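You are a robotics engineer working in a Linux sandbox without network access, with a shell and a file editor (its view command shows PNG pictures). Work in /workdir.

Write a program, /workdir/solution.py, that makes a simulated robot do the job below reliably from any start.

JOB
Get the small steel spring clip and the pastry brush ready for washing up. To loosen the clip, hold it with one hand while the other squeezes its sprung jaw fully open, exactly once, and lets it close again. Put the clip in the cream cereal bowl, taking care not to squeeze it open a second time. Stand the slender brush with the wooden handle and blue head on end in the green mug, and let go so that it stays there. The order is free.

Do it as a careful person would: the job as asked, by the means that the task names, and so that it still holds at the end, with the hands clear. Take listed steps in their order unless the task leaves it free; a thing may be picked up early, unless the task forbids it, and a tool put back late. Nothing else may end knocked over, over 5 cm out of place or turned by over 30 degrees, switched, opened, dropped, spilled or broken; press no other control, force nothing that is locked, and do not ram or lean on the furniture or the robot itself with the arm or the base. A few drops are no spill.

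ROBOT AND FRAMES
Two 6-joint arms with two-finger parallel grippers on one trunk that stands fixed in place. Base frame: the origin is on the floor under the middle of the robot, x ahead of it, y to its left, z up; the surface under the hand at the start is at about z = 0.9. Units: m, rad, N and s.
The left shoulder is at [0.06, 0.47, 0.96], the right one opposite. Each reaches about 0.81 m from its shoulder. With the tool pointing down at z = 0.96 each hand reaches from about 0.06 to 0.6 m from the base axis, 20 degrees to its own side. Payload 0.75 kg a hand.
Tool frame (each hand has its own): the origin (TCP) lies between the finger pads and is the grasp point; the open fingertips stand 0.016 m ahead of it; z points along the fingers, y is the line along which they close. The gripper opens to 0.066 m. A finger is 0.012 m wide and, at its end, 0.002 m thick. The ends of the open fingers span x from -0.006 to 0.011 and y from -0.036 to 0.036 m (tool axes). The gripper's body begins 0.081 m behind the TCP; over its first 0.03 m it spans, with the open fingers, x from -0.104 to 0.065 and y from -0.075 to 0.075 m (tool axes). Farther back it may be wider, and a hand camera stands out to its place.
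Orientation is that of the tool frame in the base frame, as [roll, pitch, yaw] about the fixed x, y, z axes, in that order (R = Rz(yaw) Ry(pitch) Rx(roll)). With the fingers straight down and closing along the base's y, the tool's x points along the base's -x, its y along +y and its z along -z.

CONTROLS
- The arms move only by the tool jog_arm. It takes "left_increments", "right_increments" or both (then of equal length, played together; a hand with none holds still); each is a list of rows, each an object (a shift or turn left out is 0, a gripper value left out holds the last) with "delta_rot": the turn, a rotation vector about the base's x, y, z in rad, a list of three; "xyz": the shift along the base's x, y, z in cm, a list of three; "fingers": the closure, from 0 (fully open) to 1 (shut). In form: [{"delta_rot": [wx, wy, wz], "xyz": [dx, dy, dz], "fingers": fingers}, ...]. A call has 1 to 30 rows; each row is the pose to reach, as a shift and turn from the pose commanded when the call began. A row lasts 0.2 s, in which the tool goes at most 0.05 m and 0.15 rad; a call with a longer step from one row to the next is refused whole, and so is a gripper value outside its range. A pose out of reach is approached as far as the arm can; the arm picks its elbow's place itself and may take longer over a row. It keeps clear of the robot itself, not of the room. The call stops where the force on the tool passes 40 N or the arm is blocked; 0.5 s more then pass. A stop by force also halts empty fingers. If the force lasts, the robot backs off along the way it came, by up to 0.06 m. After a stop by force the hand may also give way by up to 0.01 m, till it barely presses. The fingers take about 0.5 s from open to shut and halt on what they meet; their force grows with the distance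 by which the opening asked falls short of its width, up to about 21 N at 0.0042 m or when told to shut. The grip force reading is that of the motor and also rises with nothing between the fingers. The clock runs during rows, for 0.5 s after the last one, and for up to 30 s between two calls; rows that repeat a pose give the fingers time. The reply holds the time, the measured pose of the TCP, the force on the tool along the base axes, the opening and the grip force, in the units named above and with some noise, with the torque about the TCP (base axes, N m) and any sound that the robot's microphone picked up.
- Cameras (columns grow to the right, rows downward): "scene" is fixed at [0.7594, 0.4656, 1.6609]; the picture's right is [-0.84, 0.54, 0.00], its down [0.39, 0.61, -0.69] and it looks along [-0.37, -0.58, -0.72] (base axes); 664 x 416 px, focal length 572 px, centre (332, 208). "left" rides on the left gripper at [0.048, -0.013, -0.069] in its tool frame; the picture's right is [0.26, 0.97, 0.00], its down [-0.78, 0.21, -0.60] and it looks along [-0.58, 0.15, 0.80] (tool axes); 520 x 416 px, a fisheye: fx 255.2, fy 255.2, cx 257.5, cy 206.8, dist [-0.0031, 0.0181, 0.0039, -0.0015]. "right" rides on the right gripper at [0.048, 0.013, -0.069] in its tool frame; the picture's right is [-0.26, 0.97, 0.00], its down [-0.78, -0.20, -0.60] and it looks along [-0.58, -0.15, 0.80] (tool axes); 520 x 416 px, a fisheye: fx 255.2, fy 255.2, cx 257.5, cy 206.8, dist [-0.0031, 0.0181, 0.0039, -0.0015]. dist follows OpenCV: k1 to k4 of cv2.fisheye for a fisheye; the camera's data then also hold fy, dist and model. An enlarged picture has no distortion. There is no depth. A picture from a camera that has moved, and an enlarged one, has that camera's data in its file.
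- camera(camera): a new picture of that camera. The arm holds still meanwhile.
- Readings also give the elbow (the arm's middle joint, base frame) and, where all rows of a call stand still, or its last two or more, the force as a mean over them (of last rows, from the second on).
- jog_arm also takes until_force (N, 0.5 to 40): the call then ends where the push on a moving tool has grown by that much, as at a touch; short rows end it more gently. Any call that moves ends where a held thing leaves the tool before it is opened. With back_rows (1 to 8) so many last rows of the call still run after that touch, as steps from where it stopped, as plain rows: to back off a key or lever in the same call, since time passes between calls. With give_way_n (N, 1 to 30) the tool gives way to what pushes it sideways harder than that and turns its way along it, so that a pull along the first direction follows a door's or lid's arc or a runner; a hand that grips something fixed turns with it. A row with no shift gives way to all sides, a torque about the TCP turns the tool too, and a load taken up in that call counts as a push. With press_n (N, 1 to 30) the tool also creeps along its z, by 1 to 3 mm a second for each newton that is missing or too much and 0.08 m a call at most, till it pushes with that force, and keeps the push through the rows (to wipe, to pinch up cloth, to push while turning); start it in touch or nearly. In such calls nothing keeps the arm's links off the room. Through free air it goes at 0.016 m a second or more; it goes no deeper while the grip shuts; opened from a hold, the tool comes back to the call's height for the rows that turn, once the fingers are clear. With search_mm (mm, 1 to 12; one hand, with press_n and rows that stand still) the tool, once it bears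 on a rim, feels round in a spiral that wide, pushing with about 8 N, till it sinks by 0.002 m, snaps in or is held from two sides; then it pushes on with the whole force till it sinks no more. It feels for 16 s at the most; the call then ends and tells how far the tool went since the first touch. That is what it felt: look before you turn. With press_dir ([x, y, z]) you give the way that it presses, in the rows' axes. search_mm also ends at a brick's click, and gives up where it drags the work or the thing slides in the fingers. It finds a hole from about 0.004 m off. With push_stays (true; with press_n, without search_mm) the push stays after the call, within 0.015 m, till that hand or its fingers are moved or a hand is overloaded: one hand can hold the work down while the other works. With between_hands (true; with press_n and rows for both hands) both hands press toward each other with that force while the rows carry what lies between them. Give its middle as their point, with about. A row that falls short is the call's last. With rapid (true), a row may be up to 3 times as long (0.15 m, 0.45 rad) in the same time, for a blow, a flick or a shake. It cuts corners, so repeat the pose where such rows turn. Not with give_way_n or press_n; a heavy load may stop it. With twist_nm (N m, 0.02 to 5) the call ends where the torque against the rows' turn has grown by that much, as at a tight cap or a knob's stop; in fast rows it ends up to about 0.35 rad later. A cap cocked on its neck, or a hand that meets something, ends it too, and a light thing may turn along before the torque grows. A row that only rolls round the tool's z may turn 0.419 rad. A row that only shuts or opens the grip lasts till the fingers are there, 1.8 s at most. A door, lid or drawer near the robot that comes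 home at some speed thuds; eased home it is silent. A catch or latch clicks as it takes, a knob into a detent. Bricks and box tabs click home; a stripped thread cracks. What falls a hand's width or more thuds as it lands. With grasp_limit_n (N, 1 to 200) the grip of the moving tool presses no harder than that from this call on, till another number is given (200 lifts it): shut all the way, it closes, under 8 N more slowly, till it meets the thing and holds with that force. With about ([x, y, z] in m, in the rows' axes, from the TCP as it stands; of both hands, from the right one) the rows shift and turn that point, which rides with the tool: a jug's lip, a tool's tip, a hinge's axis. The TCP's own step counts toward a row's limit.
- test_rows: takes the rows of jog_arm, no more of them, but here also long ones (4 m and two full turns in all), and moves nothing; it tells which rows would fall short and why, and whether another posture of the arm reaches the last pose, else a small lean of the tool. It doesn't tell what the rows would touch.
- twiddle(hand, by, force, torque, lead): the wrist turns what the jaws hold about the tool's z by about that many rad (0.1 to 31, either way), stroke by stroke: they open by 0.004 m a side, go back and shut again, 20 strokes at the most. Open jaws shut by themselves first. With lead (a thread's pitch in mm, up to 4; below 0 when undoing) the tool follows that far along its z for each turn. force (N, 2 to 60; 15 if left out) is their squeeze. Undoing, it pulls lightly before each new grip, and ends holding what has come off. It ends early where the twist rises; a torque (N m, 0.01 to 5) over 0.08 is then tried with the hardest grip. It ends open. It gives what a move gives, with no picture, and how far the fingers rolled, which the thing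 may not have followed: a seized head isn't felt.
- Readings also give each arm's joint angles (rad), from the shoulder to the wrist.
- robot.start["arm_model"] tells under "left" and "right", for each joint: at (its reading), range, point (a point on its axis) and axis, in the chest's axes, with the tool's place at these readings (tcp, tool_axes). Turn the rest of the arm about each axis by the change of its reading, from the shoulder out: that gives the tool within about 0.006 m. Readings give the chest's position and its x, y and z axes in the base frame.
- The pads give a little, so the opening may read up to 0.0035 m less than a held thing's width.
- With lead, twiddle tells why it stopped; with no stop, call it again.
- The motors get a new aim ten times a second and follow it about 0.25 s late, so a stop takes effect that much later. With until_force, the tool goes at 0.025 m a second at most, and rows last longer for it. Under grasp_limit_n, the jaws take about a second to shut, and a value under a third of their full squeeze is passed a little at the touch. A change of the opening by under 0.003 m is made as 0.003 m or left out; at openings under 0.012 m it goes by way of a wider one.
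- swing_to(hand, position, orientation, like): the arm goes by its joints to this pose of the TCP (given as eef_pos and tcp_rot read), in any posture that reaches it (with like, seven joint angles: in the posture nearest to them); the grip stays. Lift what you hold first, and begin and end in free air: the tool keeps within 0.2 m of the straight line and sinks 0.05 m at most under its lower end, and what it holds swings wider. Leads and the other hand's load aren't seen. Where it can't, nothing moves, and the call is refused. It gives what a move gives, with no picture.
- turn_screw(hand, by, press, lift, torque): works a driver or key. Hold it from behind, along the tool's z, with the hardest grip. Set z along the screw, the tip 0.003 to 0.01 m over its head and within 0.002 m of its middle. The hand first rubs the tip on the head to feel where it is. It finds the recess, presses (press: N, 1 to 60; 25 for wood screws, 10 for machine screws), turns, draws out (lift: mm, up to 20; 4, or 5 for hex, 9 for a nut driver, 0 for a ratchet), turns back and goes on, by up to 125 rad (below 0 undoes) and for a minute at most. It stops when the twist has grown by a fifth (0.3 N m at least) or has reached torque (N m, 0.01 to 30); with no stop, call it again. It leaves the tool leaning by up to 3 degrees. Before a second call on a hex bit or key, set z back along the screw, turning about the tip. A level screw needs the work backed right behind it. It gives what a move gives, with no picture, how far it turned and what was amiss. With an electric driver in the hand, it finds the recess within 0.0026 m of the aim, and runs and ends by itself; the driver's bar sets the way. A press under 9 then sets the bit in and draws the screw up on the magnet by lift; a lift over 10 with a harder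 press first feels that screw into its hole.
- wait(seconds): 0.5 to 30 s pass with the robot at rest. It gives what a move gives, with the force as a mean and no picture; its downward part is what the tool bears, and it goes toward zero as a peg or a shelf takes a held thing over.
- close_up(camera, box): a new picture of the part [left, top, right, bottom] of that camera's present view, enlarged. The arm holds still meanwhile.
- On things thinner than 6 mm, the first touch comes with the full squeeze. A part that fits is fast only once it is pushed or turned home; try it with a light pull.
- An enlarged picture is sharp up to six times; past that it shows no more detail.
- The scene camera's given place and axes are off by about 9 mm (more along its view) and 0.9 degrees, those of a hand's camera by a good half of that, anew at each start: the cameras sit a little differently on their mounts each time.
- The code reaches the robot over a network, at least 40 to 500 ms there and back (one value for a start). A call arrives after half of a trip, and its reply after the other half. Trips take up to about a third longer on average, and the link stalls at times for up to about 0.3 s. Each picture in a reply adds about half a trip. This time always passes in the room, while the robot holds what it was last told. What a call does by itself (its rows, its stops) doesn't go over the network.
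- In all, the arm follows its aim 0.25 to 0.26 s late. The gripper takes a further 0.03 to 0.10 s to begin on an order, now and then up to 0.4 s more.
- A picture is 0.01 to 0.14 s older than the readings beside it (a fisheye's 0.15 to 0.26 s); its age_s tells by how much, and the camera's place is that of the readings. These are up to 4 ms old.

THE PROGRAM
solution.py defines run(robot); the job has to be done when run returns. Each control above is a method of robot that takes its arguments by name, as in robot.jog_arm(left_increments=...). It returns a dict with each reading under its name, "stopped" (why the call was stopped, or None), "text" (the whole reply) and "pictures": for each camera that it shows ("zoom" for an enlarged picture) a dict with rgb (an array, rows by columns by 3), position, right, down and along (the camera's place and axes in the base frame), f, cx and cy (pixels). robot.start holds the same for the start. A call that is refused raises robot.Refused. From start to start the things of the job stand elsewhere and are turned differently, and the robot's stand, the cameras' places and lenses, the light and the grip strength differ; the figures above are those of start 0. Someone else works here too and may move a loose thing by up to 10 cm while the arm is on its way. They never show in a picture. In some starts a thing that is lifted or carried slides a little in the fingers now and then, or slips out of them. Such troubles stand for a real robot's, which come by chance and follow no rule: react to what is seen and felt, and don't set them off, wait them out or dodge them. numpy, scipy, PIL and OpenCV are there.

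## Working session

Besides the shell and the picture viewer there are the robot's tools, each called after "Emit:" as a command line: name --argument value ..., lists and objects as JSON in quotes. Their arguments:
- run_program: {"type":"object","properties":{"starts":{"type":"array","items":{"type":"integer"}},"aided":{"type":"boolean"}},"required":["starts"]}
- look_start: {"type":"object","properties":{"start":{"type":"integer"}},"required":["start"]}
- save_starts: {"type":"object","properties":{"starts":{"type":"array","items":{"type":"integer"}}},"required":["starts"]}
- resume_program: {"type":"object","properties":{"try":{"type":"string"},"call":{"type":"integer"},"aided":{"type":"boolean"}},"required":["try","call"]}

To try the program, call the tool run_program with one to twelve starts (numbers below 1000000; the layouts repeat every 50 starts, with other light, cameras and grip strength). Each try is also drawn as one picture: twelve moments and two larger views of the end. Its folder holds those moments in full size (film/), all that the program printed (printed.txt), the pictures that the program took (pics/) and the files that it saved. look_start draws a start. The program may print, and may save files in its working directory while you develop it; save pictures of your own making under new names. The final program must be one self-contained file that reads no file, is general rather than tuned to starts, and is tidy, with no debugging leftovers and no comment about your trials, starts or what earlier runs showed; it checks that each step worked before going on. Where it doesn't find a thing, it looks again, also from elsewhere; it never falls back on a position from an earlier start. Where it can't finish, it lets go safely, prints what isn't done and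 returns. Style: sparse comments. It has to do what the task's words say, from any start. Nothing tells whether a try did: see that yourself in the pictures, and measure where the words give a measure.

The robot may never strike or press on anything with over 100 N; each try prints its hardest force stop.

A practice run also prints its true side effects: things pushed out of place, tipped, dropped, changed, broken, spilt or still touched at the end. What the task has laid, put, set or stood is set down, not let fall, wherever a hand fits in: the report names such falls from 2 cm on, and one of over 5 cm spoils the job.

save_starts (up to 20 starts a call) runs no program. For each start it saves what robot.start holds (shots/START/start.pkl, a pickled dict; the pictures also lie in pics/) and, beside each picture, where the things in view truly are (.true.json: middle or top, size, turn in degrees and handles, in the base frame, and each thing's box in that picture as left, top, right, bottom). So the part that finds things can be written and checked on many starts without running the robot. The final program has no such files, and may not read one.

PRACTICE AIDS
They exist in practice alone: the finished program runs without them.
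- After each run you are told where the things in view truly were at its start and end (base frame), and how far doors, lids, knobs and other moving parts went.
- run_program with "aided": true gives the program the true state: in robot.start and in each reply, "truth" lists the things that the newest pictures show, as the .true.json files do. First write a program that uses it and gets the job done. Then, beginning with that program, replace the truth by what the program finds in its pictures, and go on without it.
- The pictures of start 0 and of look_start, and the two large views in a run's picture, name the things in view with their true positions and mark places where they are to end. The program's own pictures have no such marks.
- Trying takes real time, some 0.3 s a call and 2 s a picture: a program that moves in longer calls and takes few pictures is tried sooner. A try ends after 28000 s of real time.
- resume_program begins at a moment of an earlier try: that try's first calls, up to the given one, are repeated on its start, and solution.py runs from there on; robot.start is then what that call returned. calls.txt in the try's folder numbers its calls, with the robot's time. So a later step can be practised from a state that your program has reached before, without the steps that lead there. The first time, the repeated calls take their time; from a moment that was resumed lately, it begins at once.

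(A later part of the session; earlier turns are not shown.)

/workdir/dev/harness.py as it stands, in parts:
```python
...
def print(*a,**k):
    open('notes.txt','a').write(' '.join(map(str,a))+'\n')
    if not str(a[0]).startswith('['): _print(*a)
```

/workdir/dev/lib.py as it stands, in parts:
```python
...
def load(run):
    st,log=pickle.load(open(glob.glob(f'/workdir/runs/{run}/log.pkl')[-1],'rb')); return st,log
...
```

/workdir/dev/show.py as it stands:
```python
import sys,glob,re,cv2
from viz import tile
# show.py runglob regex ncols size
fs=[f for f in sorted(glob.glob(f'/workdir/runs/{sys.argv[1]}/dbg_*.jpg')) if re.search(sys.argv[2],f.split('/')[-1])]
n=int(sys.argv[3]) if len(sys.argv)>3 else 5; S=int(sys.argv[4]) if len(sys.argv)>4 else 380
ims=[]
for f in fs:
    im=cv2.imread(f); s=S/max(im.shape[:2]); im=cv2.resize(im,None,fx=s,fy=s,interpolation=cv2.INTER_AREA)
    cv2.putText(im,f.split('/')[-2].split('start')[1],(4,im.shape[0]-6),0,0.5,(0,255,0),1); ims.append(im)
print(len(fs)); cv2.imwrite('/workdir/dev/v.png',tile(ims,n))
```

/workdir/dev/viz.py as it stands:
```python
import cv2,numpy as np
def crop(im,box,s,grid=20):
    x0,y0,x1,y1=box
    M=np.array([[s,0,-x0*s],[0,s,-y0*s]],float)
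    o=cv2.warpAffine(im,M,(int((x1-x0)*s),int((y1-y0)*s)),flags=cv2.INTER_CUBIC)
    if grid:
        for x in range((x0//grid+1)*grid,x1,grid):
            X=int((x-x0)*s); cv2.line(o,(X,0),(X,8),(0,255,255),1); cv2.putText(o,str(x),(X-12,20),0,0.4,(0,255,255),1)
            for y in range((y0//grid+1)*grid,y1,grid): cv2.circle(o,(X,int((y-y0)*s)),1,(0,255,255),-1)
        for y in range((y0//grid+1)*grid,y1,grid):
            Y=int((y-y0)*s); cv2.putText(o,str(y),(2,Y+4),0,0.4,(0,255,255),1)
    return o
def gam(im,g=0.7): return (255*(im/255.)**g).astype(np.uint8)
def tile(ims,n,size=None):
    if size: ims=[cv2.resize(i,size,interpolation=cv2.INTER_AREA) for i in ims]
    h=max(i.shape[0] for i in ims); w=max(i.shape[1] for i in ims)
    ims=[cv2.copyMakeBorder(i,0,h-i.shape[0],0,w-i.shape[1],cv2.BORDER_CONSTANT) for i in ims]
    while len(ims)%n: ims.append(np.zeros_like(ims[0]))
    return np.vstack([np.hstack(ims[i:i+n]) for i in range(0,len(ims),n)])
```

```bash
cd /workdir/dev; cat src/a_kin.py src/c_hand.py src/g_room.py
```

```text
from functools import lru_cache

import cv2
import numpy as np
from scipy import ndimage
from scipy.optimize import least_squares
from scipy.spatial.distance import cdist
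from scipy.spatial.transform import Rotation

UP = np.array([0.0, 0.0, 1.0])
SIDE = {"left": 1.0, "right": -1.0}
TABLE = 0.9
CELL = 0.005
GRID = np.dstack(list(np.mgrid[0.12:0.9:CELL, -0.75:0.75:CELL, TABLE:TABLE + 0.5]))  # the counter's plane
RANDOM = np.random.default_rng(0)


class Setback(Exception):
    """A step did not work out."""


# ---------------------------------------------------------------- geometry

def unit(v):
    return np.asarray(v, float) / (np.linalg.norm(v, axis=-1, keepdims=True) + 1e-12)


def rot(v):
    return cv2.Rodrigues(np.asarray(v, float))[0]


def rotvec(R):
    return Rotation.from_matrix(R).as_rotvec()


def rx(a):
    return rot([a, 0, 0])


def ry(a):
    return rot([0, a, 0])


def rz(a):
    return rot([0, 0, a])


def pose(R=np.eye(3), p=(0, 0, 0)):
    T = np.eye(4)
    T[:3, :3], T[:3, 3] = R, p
    return T


def inv(T):
    return pose(T[:3, :3].T, -T[:3, :3].T @ T[:3, 3])


def apply(T, points):
    return np.asarray(points, float) @ T[:3, :3].T + T[:3, 3]


def shifted(T, by):
    return pose(T[:3, :3], T[:3, 3] + by)


def gap(A, B):
    """Distance and angle between two poses."""
    cos = (np.sum(A[:3, :3] * B[:3, :3]) - 1) / 2
    return np.linalg.norm(A[:3, 3] - B[:3, 3]), np.arccos(np.clip(cos, -1, 1))


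def between(A, B, s):
    turn = rot(s * rotvec(B[:3, :3] @ A[:3, :3].T))
    return pose(turn @ A[:3, :3], A[:3, 3] + s * (B[:3, 3] - A[:3, 3]))


def through(R, point, place):
    """The pose with this orientation that brings a point of its own to a place."""
    return pose(R, place - R @ point)


def heading(v):
    return np.arctan2(v[1], v[0])


def placed(T, spheres):
    return np.c_[apply(T, spheres[:, :3]), spheres[:, 3]]


def ring(radius, height, angles):
    return np.c_[radius * np.cos(angles), radius * np.sin(angles), np.full(len(angles), height)]


def box(low, high):
    return np.stack(np.meshgrid(*zip(low, high)), -1).reshape(-1, 3)


def best_of(found):
    return max(list(found) + [(None, 0.0)], key=lambda f: f[1])


def cheapest(cost, low, high, draws=400, steps=150):
    """Random search within bounds, then small steps from the best: parameters (or None) and cost."""
    low, high = np.array(low, float), np.array(high, float)
    best, least = None, np.inf
    for k in range(draws + steps):
        x = RANDOM.uniform(low, high)
        if k >= draws and best is not None:
            size = 0.12 * 0.1 ** ((k - draws) / steps)
            x = np.clip(best + RANDOM.normal(0, size * (high - low)) * (RANDOM.random(len(x)) < 0.5), low, high)
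        value = cost(x)
        if value < least:
            best, least = x, value
    return best, least


# -------------------------------------------------------------- kinematics

class Kinematics:
    """A waist, two parallel joints and a spherical wrist."""

    def __init__(self, model, chest):
        used = [0, 1, 3, 4, 5, 6]
        points = np.array(model["point"]) + chest
        self.limits = np.array(model["range"])[used]
        self.sign = np.sign(model["axis"][0][2])
        self.shoulder = points[1]
        upper = points[3] - points[1]
        self.upper = np.linalg.norm(upper)
        self.fore = np.linalg.norm(points[5] - points[3])
        self.hand = np.linalg.norm(np.array(model["tcp"]) + chest - points[5])
        ahead = rz(self.sign * model["at"][0])[:, 0]
        self.bend = np.arctan2(upper @ ahead, upper[2]) - model["at"][1]
        self.skew = np.eye(3)  # turns the hand from how it is read to how it is seen to stand

    def links(self, q):
        waist = rz(self.sign * q[0])
        elbow = self.shoulder + self.upper * (waist @ ry(q[1] + self.bend))[:, 2]
        fore = waist @ ry(q[1] + q[2])
        return elbow, elbow + self.fore * fore[:, 2], fore

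    def forward(self, q):
        _, wrist, fore = self.links(q)
        R = fore @ rz(self.sign * q[3]) @ ry(q[4]) @ rz(self.sign * q[5])
        return pose(self.skew @ R, wrist + self.hand * R[:, 2])

    def inverse(self, T, spare=1.0):
        """Joints for a pose, clear of the limits, a stretched arm and a straight wrist; else None."""
        R = self.skew.T @ T[:3, :3]
        d = T[:3, 3] - self.hand * R[:, 2] - self.shoulder
        span = np.linalg.norm(d)
        if not 0.14 < span < self.upper + self.fore - 0.004 - 0.010 * spare or np.hypot(d[0], d[1]) < 0.08:
            return None
        waist, slope = heading(d), np.arctan2(np.hypot(d[0], d[1]), d[2])
        a = np.arccos((self.upper ** 2 + span ** 2 - self.fore ** 2) / (2 * self.upper * span))
        b = np.arccos((self.fore ** 2 + span ** 2 - self.upper ** 2) / (2 * self.fore * span))
        lift = slope - a - self.bend
        W = (rz(waist) @ ry(slope + b)).T @ R
        q = np.array([self.sign * waist, lift, slope + b - lift, self.sign * np.arctan2(W[1, 2], W[0, 2]),
                      np.arccos(np.clip(W[2, 2], -1, 1)), self.sign * np.arctan2(W[2, 1], -W[2, 0])])
        return q if self.allows(q, spare) else None

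    def allows(self, q, spare=0.0):
        margin = 0.02 + 0.05 * spare
        folded = 0.65 * np.cos(q[4]) + 0.76 * np.sin(q[4]) * np.cos(q[5])  # the hand's bracket against the forearm
        return (np.all(q > self.limits[:, 0] + margin) and np.all(q < self.limits[:, 1] - margin)
                and q[4] > 0.1 + 0.15 * spare and folded > -0.85 + 0.05 * spare)

# ------------------------------------------------------ the hand and its camera

OPENING = 0.066
TIP = np.array([0.0025, 0.0, 0.016])  # the middle of the fingertips in the tool frame
MOUNT = {hand: pose(Rotation.from_matrix(np.array([[0.256 * s, 0.9667, 0.0], [-0.7757, 0.2054 * s, -0.5967],
                                                   [-0.5768, 0.1528 * s, 0.8024]]).T).as_matrix(),
                    [0.0478, -0.0127 * s, -0.0704]) for hand, s in SIDE.items()}
# Cross sections of a finger: z, half width, inner and outer face.
FINGER = np.array([[16, 5.0, 0.5, 1.6], [-24, 15.5, 3.2, 15.0], [-38, 19.5, 4.0, 20.0]]) / 1000
KNUCKLE = np.array([[-38, 19.5, 4.0, 20.0], [-46, 29.0, 4.0, 22.0], [-54, 31.0, 4.0, 24.0],
                    [-62, 25.0, 4.0, 26.0], [-78, 25.0, 4.0, 36.0]]) / 1000


def finger_corners(sections, width, side):
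    return np.array([[TIP[0] + e * half, side * (width / 2 + y), z]
                     for z, half, inner, outer in sections for e in (1, -1) for y in (inner, outer)])


def hide(view, corners, margin=3):
    """Marks what lies behind a convex part as not in view."""
    mix = np.linspace(0, 1, 5)[:, None, None, None]
    points = (mix * corners[None, :, None] + (1 - mix) * corners[None, None]).reshape(-1, 3)
    points = points[(points - view.camera[:3, 3]) @ view.camera[:3, 2] > 0.003]
    if len(points) > 3:
        hull = cv2.convexHull(view.project(points).astype(np.int32))
        cv2.fillConvexPoly(view.free, hull, 0)
        cv2.polylines(view.free, [hull], True, 0, 2 * margin + 1)


def hide_fingers(view, tool, width, sides=(1, -1)):
    for side in sides:
        for sections in (FINGER, KNUCKLE):
            hide(view, apply(tool, finger_corners(sections, width, side)))


@lru_cache(maxsize=None)
def hand_spheres(width):
    """The hand as spheres in the tool frame: x, y, z, radius."""
    balls = []
    for side in (1, -1):
        for z, half, y, r in ((15, 4, 1, 1), (9, 5, 2, 2), (2, 5.5, 4, 3), (-7, 7, 5.5, 4.5), (-18, 8.5, 8, 6),
                              (-32, 11, 11, 8), (-48, 18, 13, 11), (-66, 15, 20, 14)):
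            balls += [[2.5 + e * half, side * (500 * width + y), z, r] for e in (-1, 0, 1)]
    balls += [[x, y, z, 15] for x in (-14, 12) for y in (-54, -36, -18, 0, 18, 36, 54) for z in (-93, -112)]
    balls += [[52, y, -76, 17] for y in (-12, 12)] + [[36, 0, -105, 18], [-45, 0, -122, 20]]
    balls += [[x, y, z, 17] for x, z in ((-72, -119), (-93, -109)) for y in (-10, 10)]
    balls += [[0, 0, z, 36] for z in (-135, -165, -200)]
    return np.array(balls) / 1000


def finger_outline(width):
    points, tangents = [], []
    for side in (1, -1):
        c = finger_corners(FINGER, width, side)
        for a, b, count in ((c[1], c[5], 14), (c[0], c[2], 10), (c[2], c[6], 14)):
            points += [a + t * (b - a) for t in np.linspace(0.08, 0.85, count)]
            tangents += [unit(b - a)] * count
    return np.array(points), np.array(tangents)


def normals(view, points, tangents, camera=None):
    t = unit(view.project(points + 0.001 * tangents, camera) - view.project(points, camera))
    return np.stack([-t[..., 1], t[..., 0]], -1)


def nearest_edges(view, uv, n, reach):
    """Offset and strength of the clearest edge along each normal."""
    s = np.arange(-reach, reach + 0.1, 0.25)
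    t = np.c_[n[:, 1], -n[:, 0]]
    at = uv[:, None] + n[:, None] * s[None, :, None]
    g = np.mean([sample(view.slopes(), at + k * t[:, None]) for k in (-2, -1, 0, 1, 2)], 0)
    g = ndimage.gaussian_filter1d(np.abs((g * n[:, None]).sum(-1)), 2, axis=1)
    best = np.argmax(g * (1 - 0.5 * (s / reach) ** 2), 1)
    return s[best], np.tanh(g[np.arange(len(uv)), best])


def fit_mount(view, hand, width):
    """Where the camera sits on the hand, from the outline of the open fingers."""
    points, tangents = finger_outline(width)
    n = normals(view, points, tangents, MOUNT[hand])
    blur = view.f / 200
    soft = cv2.GaussianBlur(view.slopes(), (0, 0), blur) * blur
    steps = np.arange(-0.018, 0.0181, 0.0012)
    shifts = np.stack(np.meshgrid(steps, steps, steps), -1).reshape(-1, 3)
    g = sample(soft, view.project(points[None] - shifts[:, None], MOUNT[hand]))
    x = np.r_[shifts[np.argmax(np.tanh(np.abs((g * n).sum(-1))).mean(1))], 0, 0, 0]

    def mount(x):
        return pose(rot(x[3:]) @ MOUNT[hand][:3, :3], MOUNT[hand][:3, 3] + x[:3])

    for reach in (6, 4, 2.5):
        uv = view.project(points, mount(x))
        offset, weight = nearest_edges(view, uv, n, reach)
        x = least_squares(lambda x: np.r_[weight * (((view.project(points, mount(x)) - uv) * n).sum(1) - offset),
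                                          x[3:] / [0.006, 0.001, 0.006]],
                          x, loss="soft_l1", f_scale=0.7, x_scale=0.001).x
    offset, weight = nearest_edges(view, view.project(points, mount(x)), n, 3)
    agree = ((np.abs(offset) < 1.3) & (weight > 0.35)).reshape(2, -1).mean(1)
    return mount(x), agree.min()



# ---------------------------------------------------------------- the room

def trace(corners):
    return np.concatenate([np.linspace(a, b, int(np.hypot(*np.subtract(b, a)) / 3) + 2)
                           for a, b in zip(corners, corners[1:])]) / 1000


# The middle of each vessel's wall, as radius and height; the mug's handle may be on any side.
WALLS = {"bowl": trace([(0, 6), (33, 6.5), (45, 13.5), (55.5, 24.3), (64, 37), (70, 51.6), (73, 66)]),
         "mug": trace([(0, 93), (37, 93), (42, 83), (64, 83), (76, 68), (72, 42), (37, 15), (37, 0)])}
BODIES = {"clip": np.array([[*p, 0.001 + 0.15 * max(0, p[2] - 0.015)] for p in [*clip_wire(0.012)[0], *CLIP_CORNERS]]),
          "brush": np.array([[x, 0, 0, 0.007] for x in np.arange(-0.2, -0.06, 0.01)]
                            + [[x, y, 0, 0.006] for x in np.arange(-0.055, 0, 0.01) for y in (-0.012, 0.012)])}
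GRIPS = {"clip": HOOK, "brush": np.array([-0.145, 0.0, 0.0])}
STEMS = {"clip": unit([1.0, 0.0, 0.147]), "brush": unit([-1.0, 0.0, 0.0])}  # toward the end that is gripped
CLUTTER = TABLE + 0.115  # above the crockery


def grip_height(name, T):
    return 0.005 if name == "brush" else np.max((HOOK - CLIP_CORNERS) @ T[2, :3]) + 0.0004


def at_rest(name, T):
    """A seen pose, set level."""
    if name in WALLS:
        R, point = np.eye(3), WALLS[name][:, 1].max() * UP
    else:
        rests = RESTS if name == "clip" else [np.eye(3), rx(np.pi)]
        R, point = rz(heading(T[:3, 0])) @ max(rests, key=lambda rest: rest[2] @ T[2, :3]), GRIPS[name]
    return through(R, point, apply(T, point))


def seated(name, grip):
    """A thing's pose in the tool frame once the pads have squared and centred it."""
    core, faces = apply(inv(grip), TIP) * [1, 0, 0] + GRIPS[name] * UP, [[0, 1, 0], np.cross(STEMS[name], [0, 1, 0])]
    axis = max(faces @ grip[:3, :3].T, key=lambda face: abs(face[1]))
    return through(rot(np.cross(axis, [0, np.sign(axis[1]), 0])) @ grip[:3, :3], core, apply(grip, core) * [1, 0, 1])


def headroom(spheres):
    """How far parts stay above the crockery, which is taller toward the wall, and ahead of the robot's mast."""
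    above = spheres[:, 2] - CLUTTER - 0.5 * (spheres[:, 0] - 0.62).clip(0)
    return np.min(np.minimum(above, np.hypot(spheres[:, 0], spheres[:, 1]) - 0.1) - spheres[:, 3])


def apart(a, b):
    return np.min(cdist(a[:, :3], b[:, :3]) - a[:, 3:] - b[:, 3])


class Room:
    """Where the things of the job were last seen, and where the counter was seen to be bare."""

    def __init__(self):
        self.things = {}
        self.bare = np.zeros(GRID.shape[:2], bool)
        self.space = self.unknown = np.zeros(GRID.shape[:2])

    def chart(self, view):
        uv = view.project(GRID)
        seen = (sample(view.free, uv) > 0.99) & (view.scale(GRID) > 450)
        near = seen & (np.abs(GRID[..., 0] - 0.4) < 0.12) & (np.abs(GRID[..., 1]) < 0.35)
        if near.sum() < 500:
            return
        tints = sample(view.tints(), uv)
        edges = sample(cv2.dilate(np.linalg.norm(view.slopes(), axis=2), np.ones((3, 3))), uv)
        plain = seen & (edges < 1.0) & (np.abs(tints - np.median(tints[near], 0)) < [3.0, 0.9, 0.7, 1.1]).all(2)
        labels, count = ndimage.label(ndimage.binary_opening(plain, iterations=2))
        sizes = np.bincount(labels[near], minlength=count + 1)
        self.bare |= (labels > 0) & (sizes[labels] > 250)
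        self.refresh()

    def refresh(self):
        self.space = CELL * ndimage.distance_transform_edt(ndimage.binary_closing(self.bare))
        low = self.bare | ((np.cumsum(self.bare, 0) == 0) & (GRID[..., 0] < 0.35))
        for name in set(BODIES) & set(self.things):
            spots = apply(self.things[name], BODIES[name][::3, :3])
            low |= cdist(GRID.reshape(-1, 3)[:, :2], spots[:, :2]).min(1).reshape(low.shape) < 0.035
        self.unknown = ndimage.uniform_filter(ndimage.binary_dilation(
            ndimage.binary_opening(~low, iterations=4), iterations=4).astype(float), 5)

    @staticmethod
    def read(chart, points):
        cells = np.rint((np.asarray(points)[..., :2] - GRID[0, 0, :2]) / CELL).astype(int)
        return chart[tuple(np.clip(cells, 0, np.array(chart.shape) - 1).T)]

    def clearance(self, spheres, ignore=()):
        """The least distance from parts to the known things."""
        least = 1.0
        for name, T in self.things.items():
            if name in ignore:
                continue
            if name in WALLS:
                d = spheres[:, :3] - T[:3, 3]
                distance = cdist(np.c_[np.hypot(d[:, 0], d[:, 1]), d[:, 2]], WALLS[name]).min(1)
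                least = min(least, np.min(distance - spheres[:, 3]) - 0.0025)
            else:
                least = min(least, apart(spheres, placed(T, BODIES[name])))
        return least

    def risk(self, spheres):
        """How deep the bulky parts dip to where unknown things may stand."""
        bulky = spheres[spheres[:, 3] > 0.012]
        return np.max((CLUTTER - bulky[:, 2] + bulky[:, 3]).clip(0) * self.read(self.unknown, bulky))
```

```bash
cd /workdir/dev; export OMP_NUM_THREADS=1 OPENBLAS_NUM_THREADS=1; cat > fs.py <<'E'
import pickle,glob,numpy as np
R=[]
for d in sorted(glob.glob('/workdir/runs/01[0-9]*')):
    try: s,L=pickle.load(open(d+'/log.pkl','rb'))
    except Exception: continue
    for i,(n,k,r) in enumerate(L):
        for h in ('left','right'):
            if h+'_increments' in k:
                R.append((r[h+'_joint angles'][3],np.linalg.norm(r[h+'_force']),r[h+'_eef_pos'][2],bool(r['stopped'] and 'force' in r['stopped']),d[-11:],i+1))
                if R[-1][3]: print(R[-1],r[h+'_force'])
a=np.array([r[:3] for r in R])
for lo,hi in zip([0,.5,.6,.65,.7,.75,.8,.9,1,1.2,1.5],[.5,.6,.65,.7,.75,.8,.9,1,1.2,1.5,3]):
    m=(a[:,0]>=lo)&(a[:,0]<hi)
    if m.any(): print(lo,hi,m.sum(),np.percentile(a[m,1],[50,90,100]).round(1))
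print(sorted([(r[0],round(r[1]),r[2],r[4],r[5]) for r in R])[:40])
E
python fs.py
```

```text
(1.401, np.float64(2.4124676163629637), 0.9247, True, '012_start26', 144) [1.4, 1.9, 0.5]
(1.721, np.float64(4.72652091923859), 0.9232, True, '012_start29', 99) [-3.2, -3.3, -1.1]
(1.042, np.float64(11.258774356030056), 0.915, True, '017_start34', 446) [-5.4, -9.2, -3.6]
(0.668, np.float64(34.752409988373465), 0.986, True, '017_start45', 154) [-28.7, 19.0, -4.8]
0 0.5 37 [16.5 34.2 34.7]
0.5 0.6 95 [20.9 33.9 39.4]
0.6 0.65 88 [23.6 34.4 37.7]
0.65 0.7 88 [23.3 32.7 38.8]
0.7 0.75 136 [22.2 33.1 36.6]
0.75 0.8 264 [20.7 31.6 38.2]
0.8 0.9 423 [22.9 31.1 36.4]
0.9 1 183 [19.5 29.6 32.2]
1 1.2 493 [16.8 25.2 31.2]
1.2 1.5 821 [13.6 21.9 24.6]
1.5 3 2114 [11.5 16.7 33.8]
[(0.218, 4, 1.0829, '015_start28', 91), (0.229, 3, 1.0849, '015_start28', 90), (0.367, 24, 1.0706, '012_start22', 75), (0.38, 2, 1.0996, '014_start23', 64), (0.38, 2, 1.0998, '014_start23', 63), (0.382, 30, 1.1885, '016_start34', 151), (0.391, 12, 1.0819, '011_start13', 56), (0.398, 25, 1.0685, '017_start41', 98), (0.4, 8, 1.1846, '017_start34', 485), (0.412, 11, 1.1942, '012_start29', 116), (0.412, 13, 1.1798, '012_start36', 116), (0.422, 8, 1.1789, '012_start36', 115), (0.436, 32, 1.1931, '012_start29', 115), (0.44, 34, 1.1026, '014_start23', 77), (0.445, 33, 1.085, '012_start22', 74), (0.447, 22, 1.0422, '016_start38', 110), (0.457, 35, 1.132, '012_start15', 163), (0.461, 14, 0.9735, '/012_start4', 83), (0.463, 33, 1.0354, '014_start16', 14), (0.464, 34, 0.9772, '/012_start4', 81), (0.466, 13, 1.0419, '014_start20', 80), (0.466, 33, 1.0353, '014_start16', 13), (0.468, 34, 1.042, '014_start20', 81), (0.475, 30, 1.0367, '013_start15', 134), (0.483, 16, 1.0363, '013_start15', 133), (0.485, 4, 1.0292, '016_start38',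 101), (0.485, 22, 1.0282, '016_start38', 102), (0.492, 22, 1.0406, '013_start43', 13), (0.492, 24, 1.0383, '012_start15', 196), (0.492, 25, 1.0407, '013_start43', 14), (0.496, 34, 1.0183, '014_start16', 25), (0.497, 6, 1.0734, '/012_start7', 80), (0.497, 13, 1.0366, '014_start20', 85), (0.497, 14, 1.0239, '011_start13', 21), (0.497, 17, 1.0788, '/012_start7', 79), (0.499, 7, 1.0307, '016_start38', 106), (0.499, 11, 1.03, '016_start38', 105), (0.501, 21, 1.0328, '014_start18', 93), (0.504, 33, 1.0378, '012_start15', 195), (0.508, 30, 1.1095, '014_start20', 70)]
```

```bash
cd /workdir/dev; python - <<'E'
import pickle,numpy as np
s,L=pickle.load(open('/workdir/runs/017_start34/log.pkl','rb'))
for i,(n,k,r) in enumerate(L[:486]):
    t=[t for t in r.get('truth') or [] if t['name']=='oil brush']
    if i>420: print(i+1,n,round(r.get('time',0),1),r.get('right_eef_pos'),r.get('right_tcp_rot'),r.get('right_force'),r.get('right_gripper_width'),bool(r.get('stopped')),[(x['centre'],x.get('tilt'),x.get('yaw')) for x in t])
E
grep -n " go " ../runs/017_start34/notes.txt | awk -F'[][ ]' '$2>430 && $2<450' | cut -c1-100
python show.py '017*' hbrush 4 400
```

```text
422 jog_arm 920.9 [0.3383, -0.0204, 1.0265] [3.079, -0.185, 2.267] [-14.4, -21.7, -7.8] 0.0659 False [([0.317, 0.002, 0.906], 0, 126.0)]
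423 camera 0 None None None None False [([0.317, 0.002, 0.906], 0, 126.0)]
424 camera 0 None None None None False [([0.317, 0.002, 0.906], 0, 126.0)]
425 jog_arm 923.6 [0.3395, -0.0234, 1.0308] [3.07, -0.22, 2.203] [17.4, 24.6, 9.3] 0.0659 False [([0.317, 0.002, 0.906], 0, 126.0)]
426 jog_arm 925.2 [0.3394, -0.0238, 1.0311] [3.068, -0.225, 2.199] [10.0, 14.7, 2.7] 0.0401 False [([0.317, 0.002, 0.906], 0, 126.0)]
427 jog_arm 928.4 [0.3379, -0.0275, 0.9621] [3.065, -0.229, 2.201] [2.7, 4.9, 3.7] 0.0401 False [([0.303, 0.06, 0.906], 0, 131.0)]
428 camera 0 None None None None False [([0.303, 0.06, 0.906], 0, 131.0)]
429 jog_arm 931.6 [0.3387, -0.0237, 1.0259] [3.077, -0.218, 2.206] [-14.7, -21.2, -9.6] 0.0401 False [([0.303, 0.06, 0.906], 0, 131.0)]
430 jog_arm 938.3 [0.3339, 0.024, 1.0339] [3.072, -0.352, 2.293] [-19.8, -27.1, -12.0] 0.0401 False [([0.303, 0.06, 0.906], 0, 131.0)]
431 jog_arm 940.5 [0.3341, 0.0255, 1.0322] [3.067, -0.354, 2.302] [1.5, 0.8, 2.1] 0.0659 False [([0.303, 0.06, 0.906], 0, 131.0)]
432 camera 0 None None None None False [([0.303, 0.06, 0.906], 0, 131.0)]
433 camera 0 None None None None False [([0.303, 0.06, 0.906], 0, 131.0)]
434 jog_arm 942.9 [0.3281, 0.0329, 1.037] [3.065, -0.358, 2.288] [-18.5, -27.1, -12.7] 0.0659 False [([0.303, 0.06, 0.906], 0, 131.0)]
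435 jog_arm 944.5 [0.3277, 0.0333, 1.037] [3.064, -0.356, 2.29] [0.9, -0.6, 3.4] 0.0401 False [([0.303, 0.06, 0.906], 0, 131.0)]
436 jog_arm 947.3 [0.3259, 0.0351, 0.9595] [3.077, -0.354, 2.279] [13.6, 20.7, 1.3] 0.0401 False [([0.303, 0.06, 0.906], 0, 131.0)]
437 jog_arm 948.9 [0.3281, 0.0344, 0.9623] [3.058, -0.361, 2.288] [11.1, 17.0, -0.7] 0.0401 False [([0.303, 0.06, 0.906], 0, 131.0)]
438 camera 0 None None None None False [([0.303, 0.06, 0.906], 0, 131.0)]
439 jog_arm 951.7 [0.3295, 0.0326, 0.9411] [3.053, -0.363, 2.295] [4.5, 6.8, 5.9] 0.0401 False [([0.303, 0.06, 0.906], 0, 131.0)]
440 jog_arm 953.3 [0.3296, 0.0327, 0.9358] [3.054, -0.36, 2.302] [1.0, 2.2, 6.2] 0.0401 False [([0.303, 0.06, 0.906], 0, 131.0)]
441 camera 0 None None None None False [([0.303, 0.06, 0.906], 0, 131.0)]
442 jog_arm 955.4 [0.3303, 0.0319, 0.9171] [3.066, -0.361, 2.292] [3.1, 4.4, 6.9] 0.0401 False [([0.303, 0.06, 0.906], 0, 131.0)]
443 jog_arm 957.0 [0.3307, 0.0321, 0.915] [3.066, -0.362, 2.288] [-2.1, -2.4, 7.3] 0.0401 False [([0.303, 0.06, 0.906], 0, 131.0)]
444 jog_arm 958.7 [0.3311, 0.0325, 0.9151] [3.058, -0.361, 2.292] [11.1, 10.9, 18.1] 0.0409 False [([0.303, 0.06, 0.906], 0, 131.0)]
445 jog_arm 959.7 [0.3315, 0.0325, 0.915] [3.06, -0.372, 2.29] [-5.9, -10.3, 11.7] 0.041 False [([0.303, 0.06, 0.906], 0, 131.0)]
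446 jog_arm 960.5 [0.3303, 0.0314, 0.915] [3.068, -0.375, 2.29] [-5.4, -9.2, -3.6] 0.0186 True [([0.303, 0.06, 0.906], 0, 130.0)]
447 jog_arm 964.4 [0.3309, 0.0356, 1.0335] [3.063, -0.354, 2.292] [-9.4, -15.2, -7.0] 0.0186 False [([0.303, 0.06, 0.906], 0, 130.0)]
448 camera 0 None None None None False [([0.303, 0.06, 0.906], 0, 130.0)]
449 jog_arm 977.0 [0.2536, -0.3144, 1.065] [-2.871, -0.942, -2.013] [9.3, 12.9, 0.8] 0.0186 False [([0.303, 0.06, 0.906], 0, 130.0)]
450 jog_arm 978.2 [0.2531, -0.3159, 1.0656] [-2.885, -0.955, -1.99] [8.7, 12.1, 0.5] 0.0186 False [([0.303, 0.06, 0.906], 0, 130.0)]
451 jog_arm 982.7 [0.3094, -0.2695, 0.9738] [-2.841, -0.937, -2.035] [-9.8, -12.8, 0.9] 0.0186 False [([0.303, 0.06, 0.906], 0, 130.0)]
452 jog_arm 984.3 [0.3119, -0.2651, 0.9733] [-2.82, -0.927, -2.03] [-9.8, -12.6, 0.4] 0.0186 False [([0.303, 0.06, 0.906], 0, 130.0)]
453 jog_arm 986.1 [0.3119, -0.267, 0.9587] [-2.831, -0.927, -2.033] [-1.0, 1.2, 5.6] 0.0186 False [([0.303, 0.06, 0.906], 0, 130.0)]
454 jog_arm 987.7 [0.312, -0.2659, 0.9558] [-2.82, -0.922, -2.044] [1.8, 2.4, 5.2] 0.0186 False [([0.303, 0.06, 0.906], 0, 130.0)]
455 jog_arm 989.3 [0.3109, -0.2659, 0.9515] [-2.824, -0.93, -2.033] [1.7, 2.4, 6.2] 0.0186 False [([0.303, 0.06, 0.906], 0, 130.0)]
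456 jog_arm 990.9 [0.3121, -0.2668, 0.9478] [-2.827, -0.927, -2.037] [2.2, 4.8, 5.7] 0.0186 False [([0.303, 0.06, 0.906], 0, 130.0)]
457 jog_arm 991.9 [0.3119, -0.2665, 0.9475] [-2.829, -0.925, -2.037] [-0.7, 0.2, 0.2] 0.0186 False [([0.303, 0.06, 0.906], 0, 130.0)]
458 jog_arm 994.1 [0.3122, -0.2664, 0.9473] [-2.824, -0.924, -2.042] [0.6, -0.8, -0.4] 0.0395 False [([0.303, 0.06, 0.906], 0, 130.0)]
459 jog_arm 998.8 [0.2566, -0.3138, 1.0641] [-2.869, -0.956, -2.004] [9.0, 12.0, -0.5] 0.0395 False [([0.303, 0.06, 0.906], 0, 130.0)]
460 jog_arm 1005.4 [0.3001, -0.3039, 1.0369] [-3.077, -0.393, -1.727] [11.0, 12.8, 4.7] 0.0395 False [([0.303, 0.06, 0.906], 0, 130.0)]
461 jog_arm 1007.6 [0.2999, -0.3043, 1.0369] [-3.08, -0.393, -1.726] [5.6, 6.3, -0.4] 0.0655 False [([0.303, 0.06, 0.906], 0, 130.0)]
462 camera 0 None None None None False [([0.303, 0.06, 0.906], 0, 130.0)]
463 camera 0 None None None None False [([0.303, 0.06, 0.906], 0, 130.0)]
464 camera 0 None None None None False [([0.303, 0.06, 0.906], 0, 130.0)]
465 jog_arm 1019.8 [0.3067, 0.0214, 1.0326] [3.044, -0.365, 2.283] [-14.8, -23.0, -9.6] 0.0655 False [([0.303, 0.06, 0.906], 0, 130.0)]
466 camera 0 None None None None False [([0.303, 0.06, 0.906], 0, 130.0)]
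467 camera 0 None None None None False [([0.303, 0.06, 0.906], 0, 130.0)]
468 jog_arm 1022.4 [0.3269, 0.0316, 1.0357] [3.065, -0.373, 2.278] [-18.7, -26.7, -11.8] 0.0655 False [([0.303, 0.06, 0.906], 0, 130.0)]
469 jog_arm 1024.0 [0.327, 0.0315, 1.0362] [3.065, -0.373, 2.278] [-17.0, -24.4, -10.6] 0.0395 False [([0.303, 0.06, 0.906], 0, 130.0)]
470 jog_arm 1026.9 [0.3233, 0.0308, 0.9555] [3.077, -0.368, 2.28] [15.0, 22.1, 3.1] 0.0395 False [([0.303, 0.06, 0.906], 0, 130.0)]
471 jog_arm 1028.7 [0.3283, 0.0308, 0.9667] [3.059, -0.37, 2.281] [-6.7, -8.6, -8.3] 0.0395 False [([0.303, 0.06, 0.906], 0, 130.0)]
472 jog_arm 1030.3 [0.3253, 0.0326, 0.9615] [3.063, -0.372, 2.281] [14.0, 19.3, 4.8] 0.0395 False [([0.303, 0.06, 0.906], 0, 130.0)]
473 camera 0 None None None None False [([0.303, 0.06, 0.906], 0, 130.0)]
474 jog_arm 1033.0 [0.3296, 0.0306, 0.9369] [3.058, -0.372, 2.285] [3.0, 4.4, 6.1] 0.0395 False [([0.303, 0.06, 0.906], 0, 130.0)]
475 jog_arm 1034.6 [0.3291, 0.0311, 0.9318] [3.067, -0.373, 2.286] [-10.5, -16.1, -1.2] 0.0395 False [([0.303, 0.06, 0.906], 0, 130.0)]
476 jog_arm 1036.2 [0.3287, 0.0316, 0.9329] [3.065, -0.372, 2.288] [-9.8, -15.3, -5.4] 0.0395 False [([0.303, 0.06, 0.906], 0, 130.0)]
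477 camera 0 None None None None False [([0.303, 0.06, 0.906], 0, 130.0)]
478 jog_arm 1038.8 [0.3303, 0.0309, 0.9178] [3.06, -0.368, 2.292] [2.8, 4.6, 6.0] 0.0395 False [([0.303, 0.06, 0.906], 0, 130.0)]
479 jog_arm 1040.5 [0.3306, 0.0311, 0.9154] [3.062, -0.375, 2.283] [5.6, 5.9, 10.3] 0.0399 False [([0.303, 0.06, 0.906], 0, 130.0)]
480 jog_arm 1042.1 [0.3308, 0.0311, 0.9152] [3.061, -0.38, 2.281] [2.3, 0.0, 14.1] 0.0399 False [([0.303, 0.06, 0.906], 0, 130.0)]
481 jog_arm 1043.1 [0.3308, 0.031, 0.9154] [3.061, -0.38, 2.281] [7.0, 9.5, 6.1] 0.0401 False [([0.303, 0.06, 0.906], 0, 130.0)]
482 jog_arm 1044.7 [0.3308, 0.0309, 0.9154] [3.061, -0.38, 2.281] [-1.9, -3.2, 1.2] 0.0158 False [([0.303, 0.06, 0.906], 0, 130.0)]
483 jog_arm 1048.5 [0.3333, 0.0334, 1.0306] [3.067, -0.363, 2.287] [-18.5, -27.5, -12.6] 0.0158 False [([0.306, 0.06, 1.019], 2, 131.0)]
484 camera 0 None None None None False [([0.306, 0.06, 1.019], 2, 131.0)]
485 jog_arm 1057.5 [0.5614, -0.0513, 1.1846] [-3.127, 0.922, -2.402] [-3.0, -2.2, -7.5] 0.0158 False [([0.563, -0.059, 1.127], 76, -140.0)]
486 jog_arm 1062.0 [0.5609, -0.052, 1.186] [-3.127, 0.925, -2.4] [-0.9, -1.6, -4.5] 0.0158 False [([0.563, -0.059, 1.129], 76, -140.0)]
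119:[434 943s] go right [ 0.233 -0.892  0.5  ]
120:[437 949s] go right [ 0.347  0.278 -1.971]
122:[440 953s] go right [0.289 0.42  1.893]
124:[442 955s] go right [-0.145 -0.35  -0.378]
125:[443 957s] go right [ 0.405 -0.108  1.092]
126:[444 959s] go right [0.772 0.376 4.23 ]
129:[447 964s] go right [-0.076  3.443 -3.07 ]
5
```

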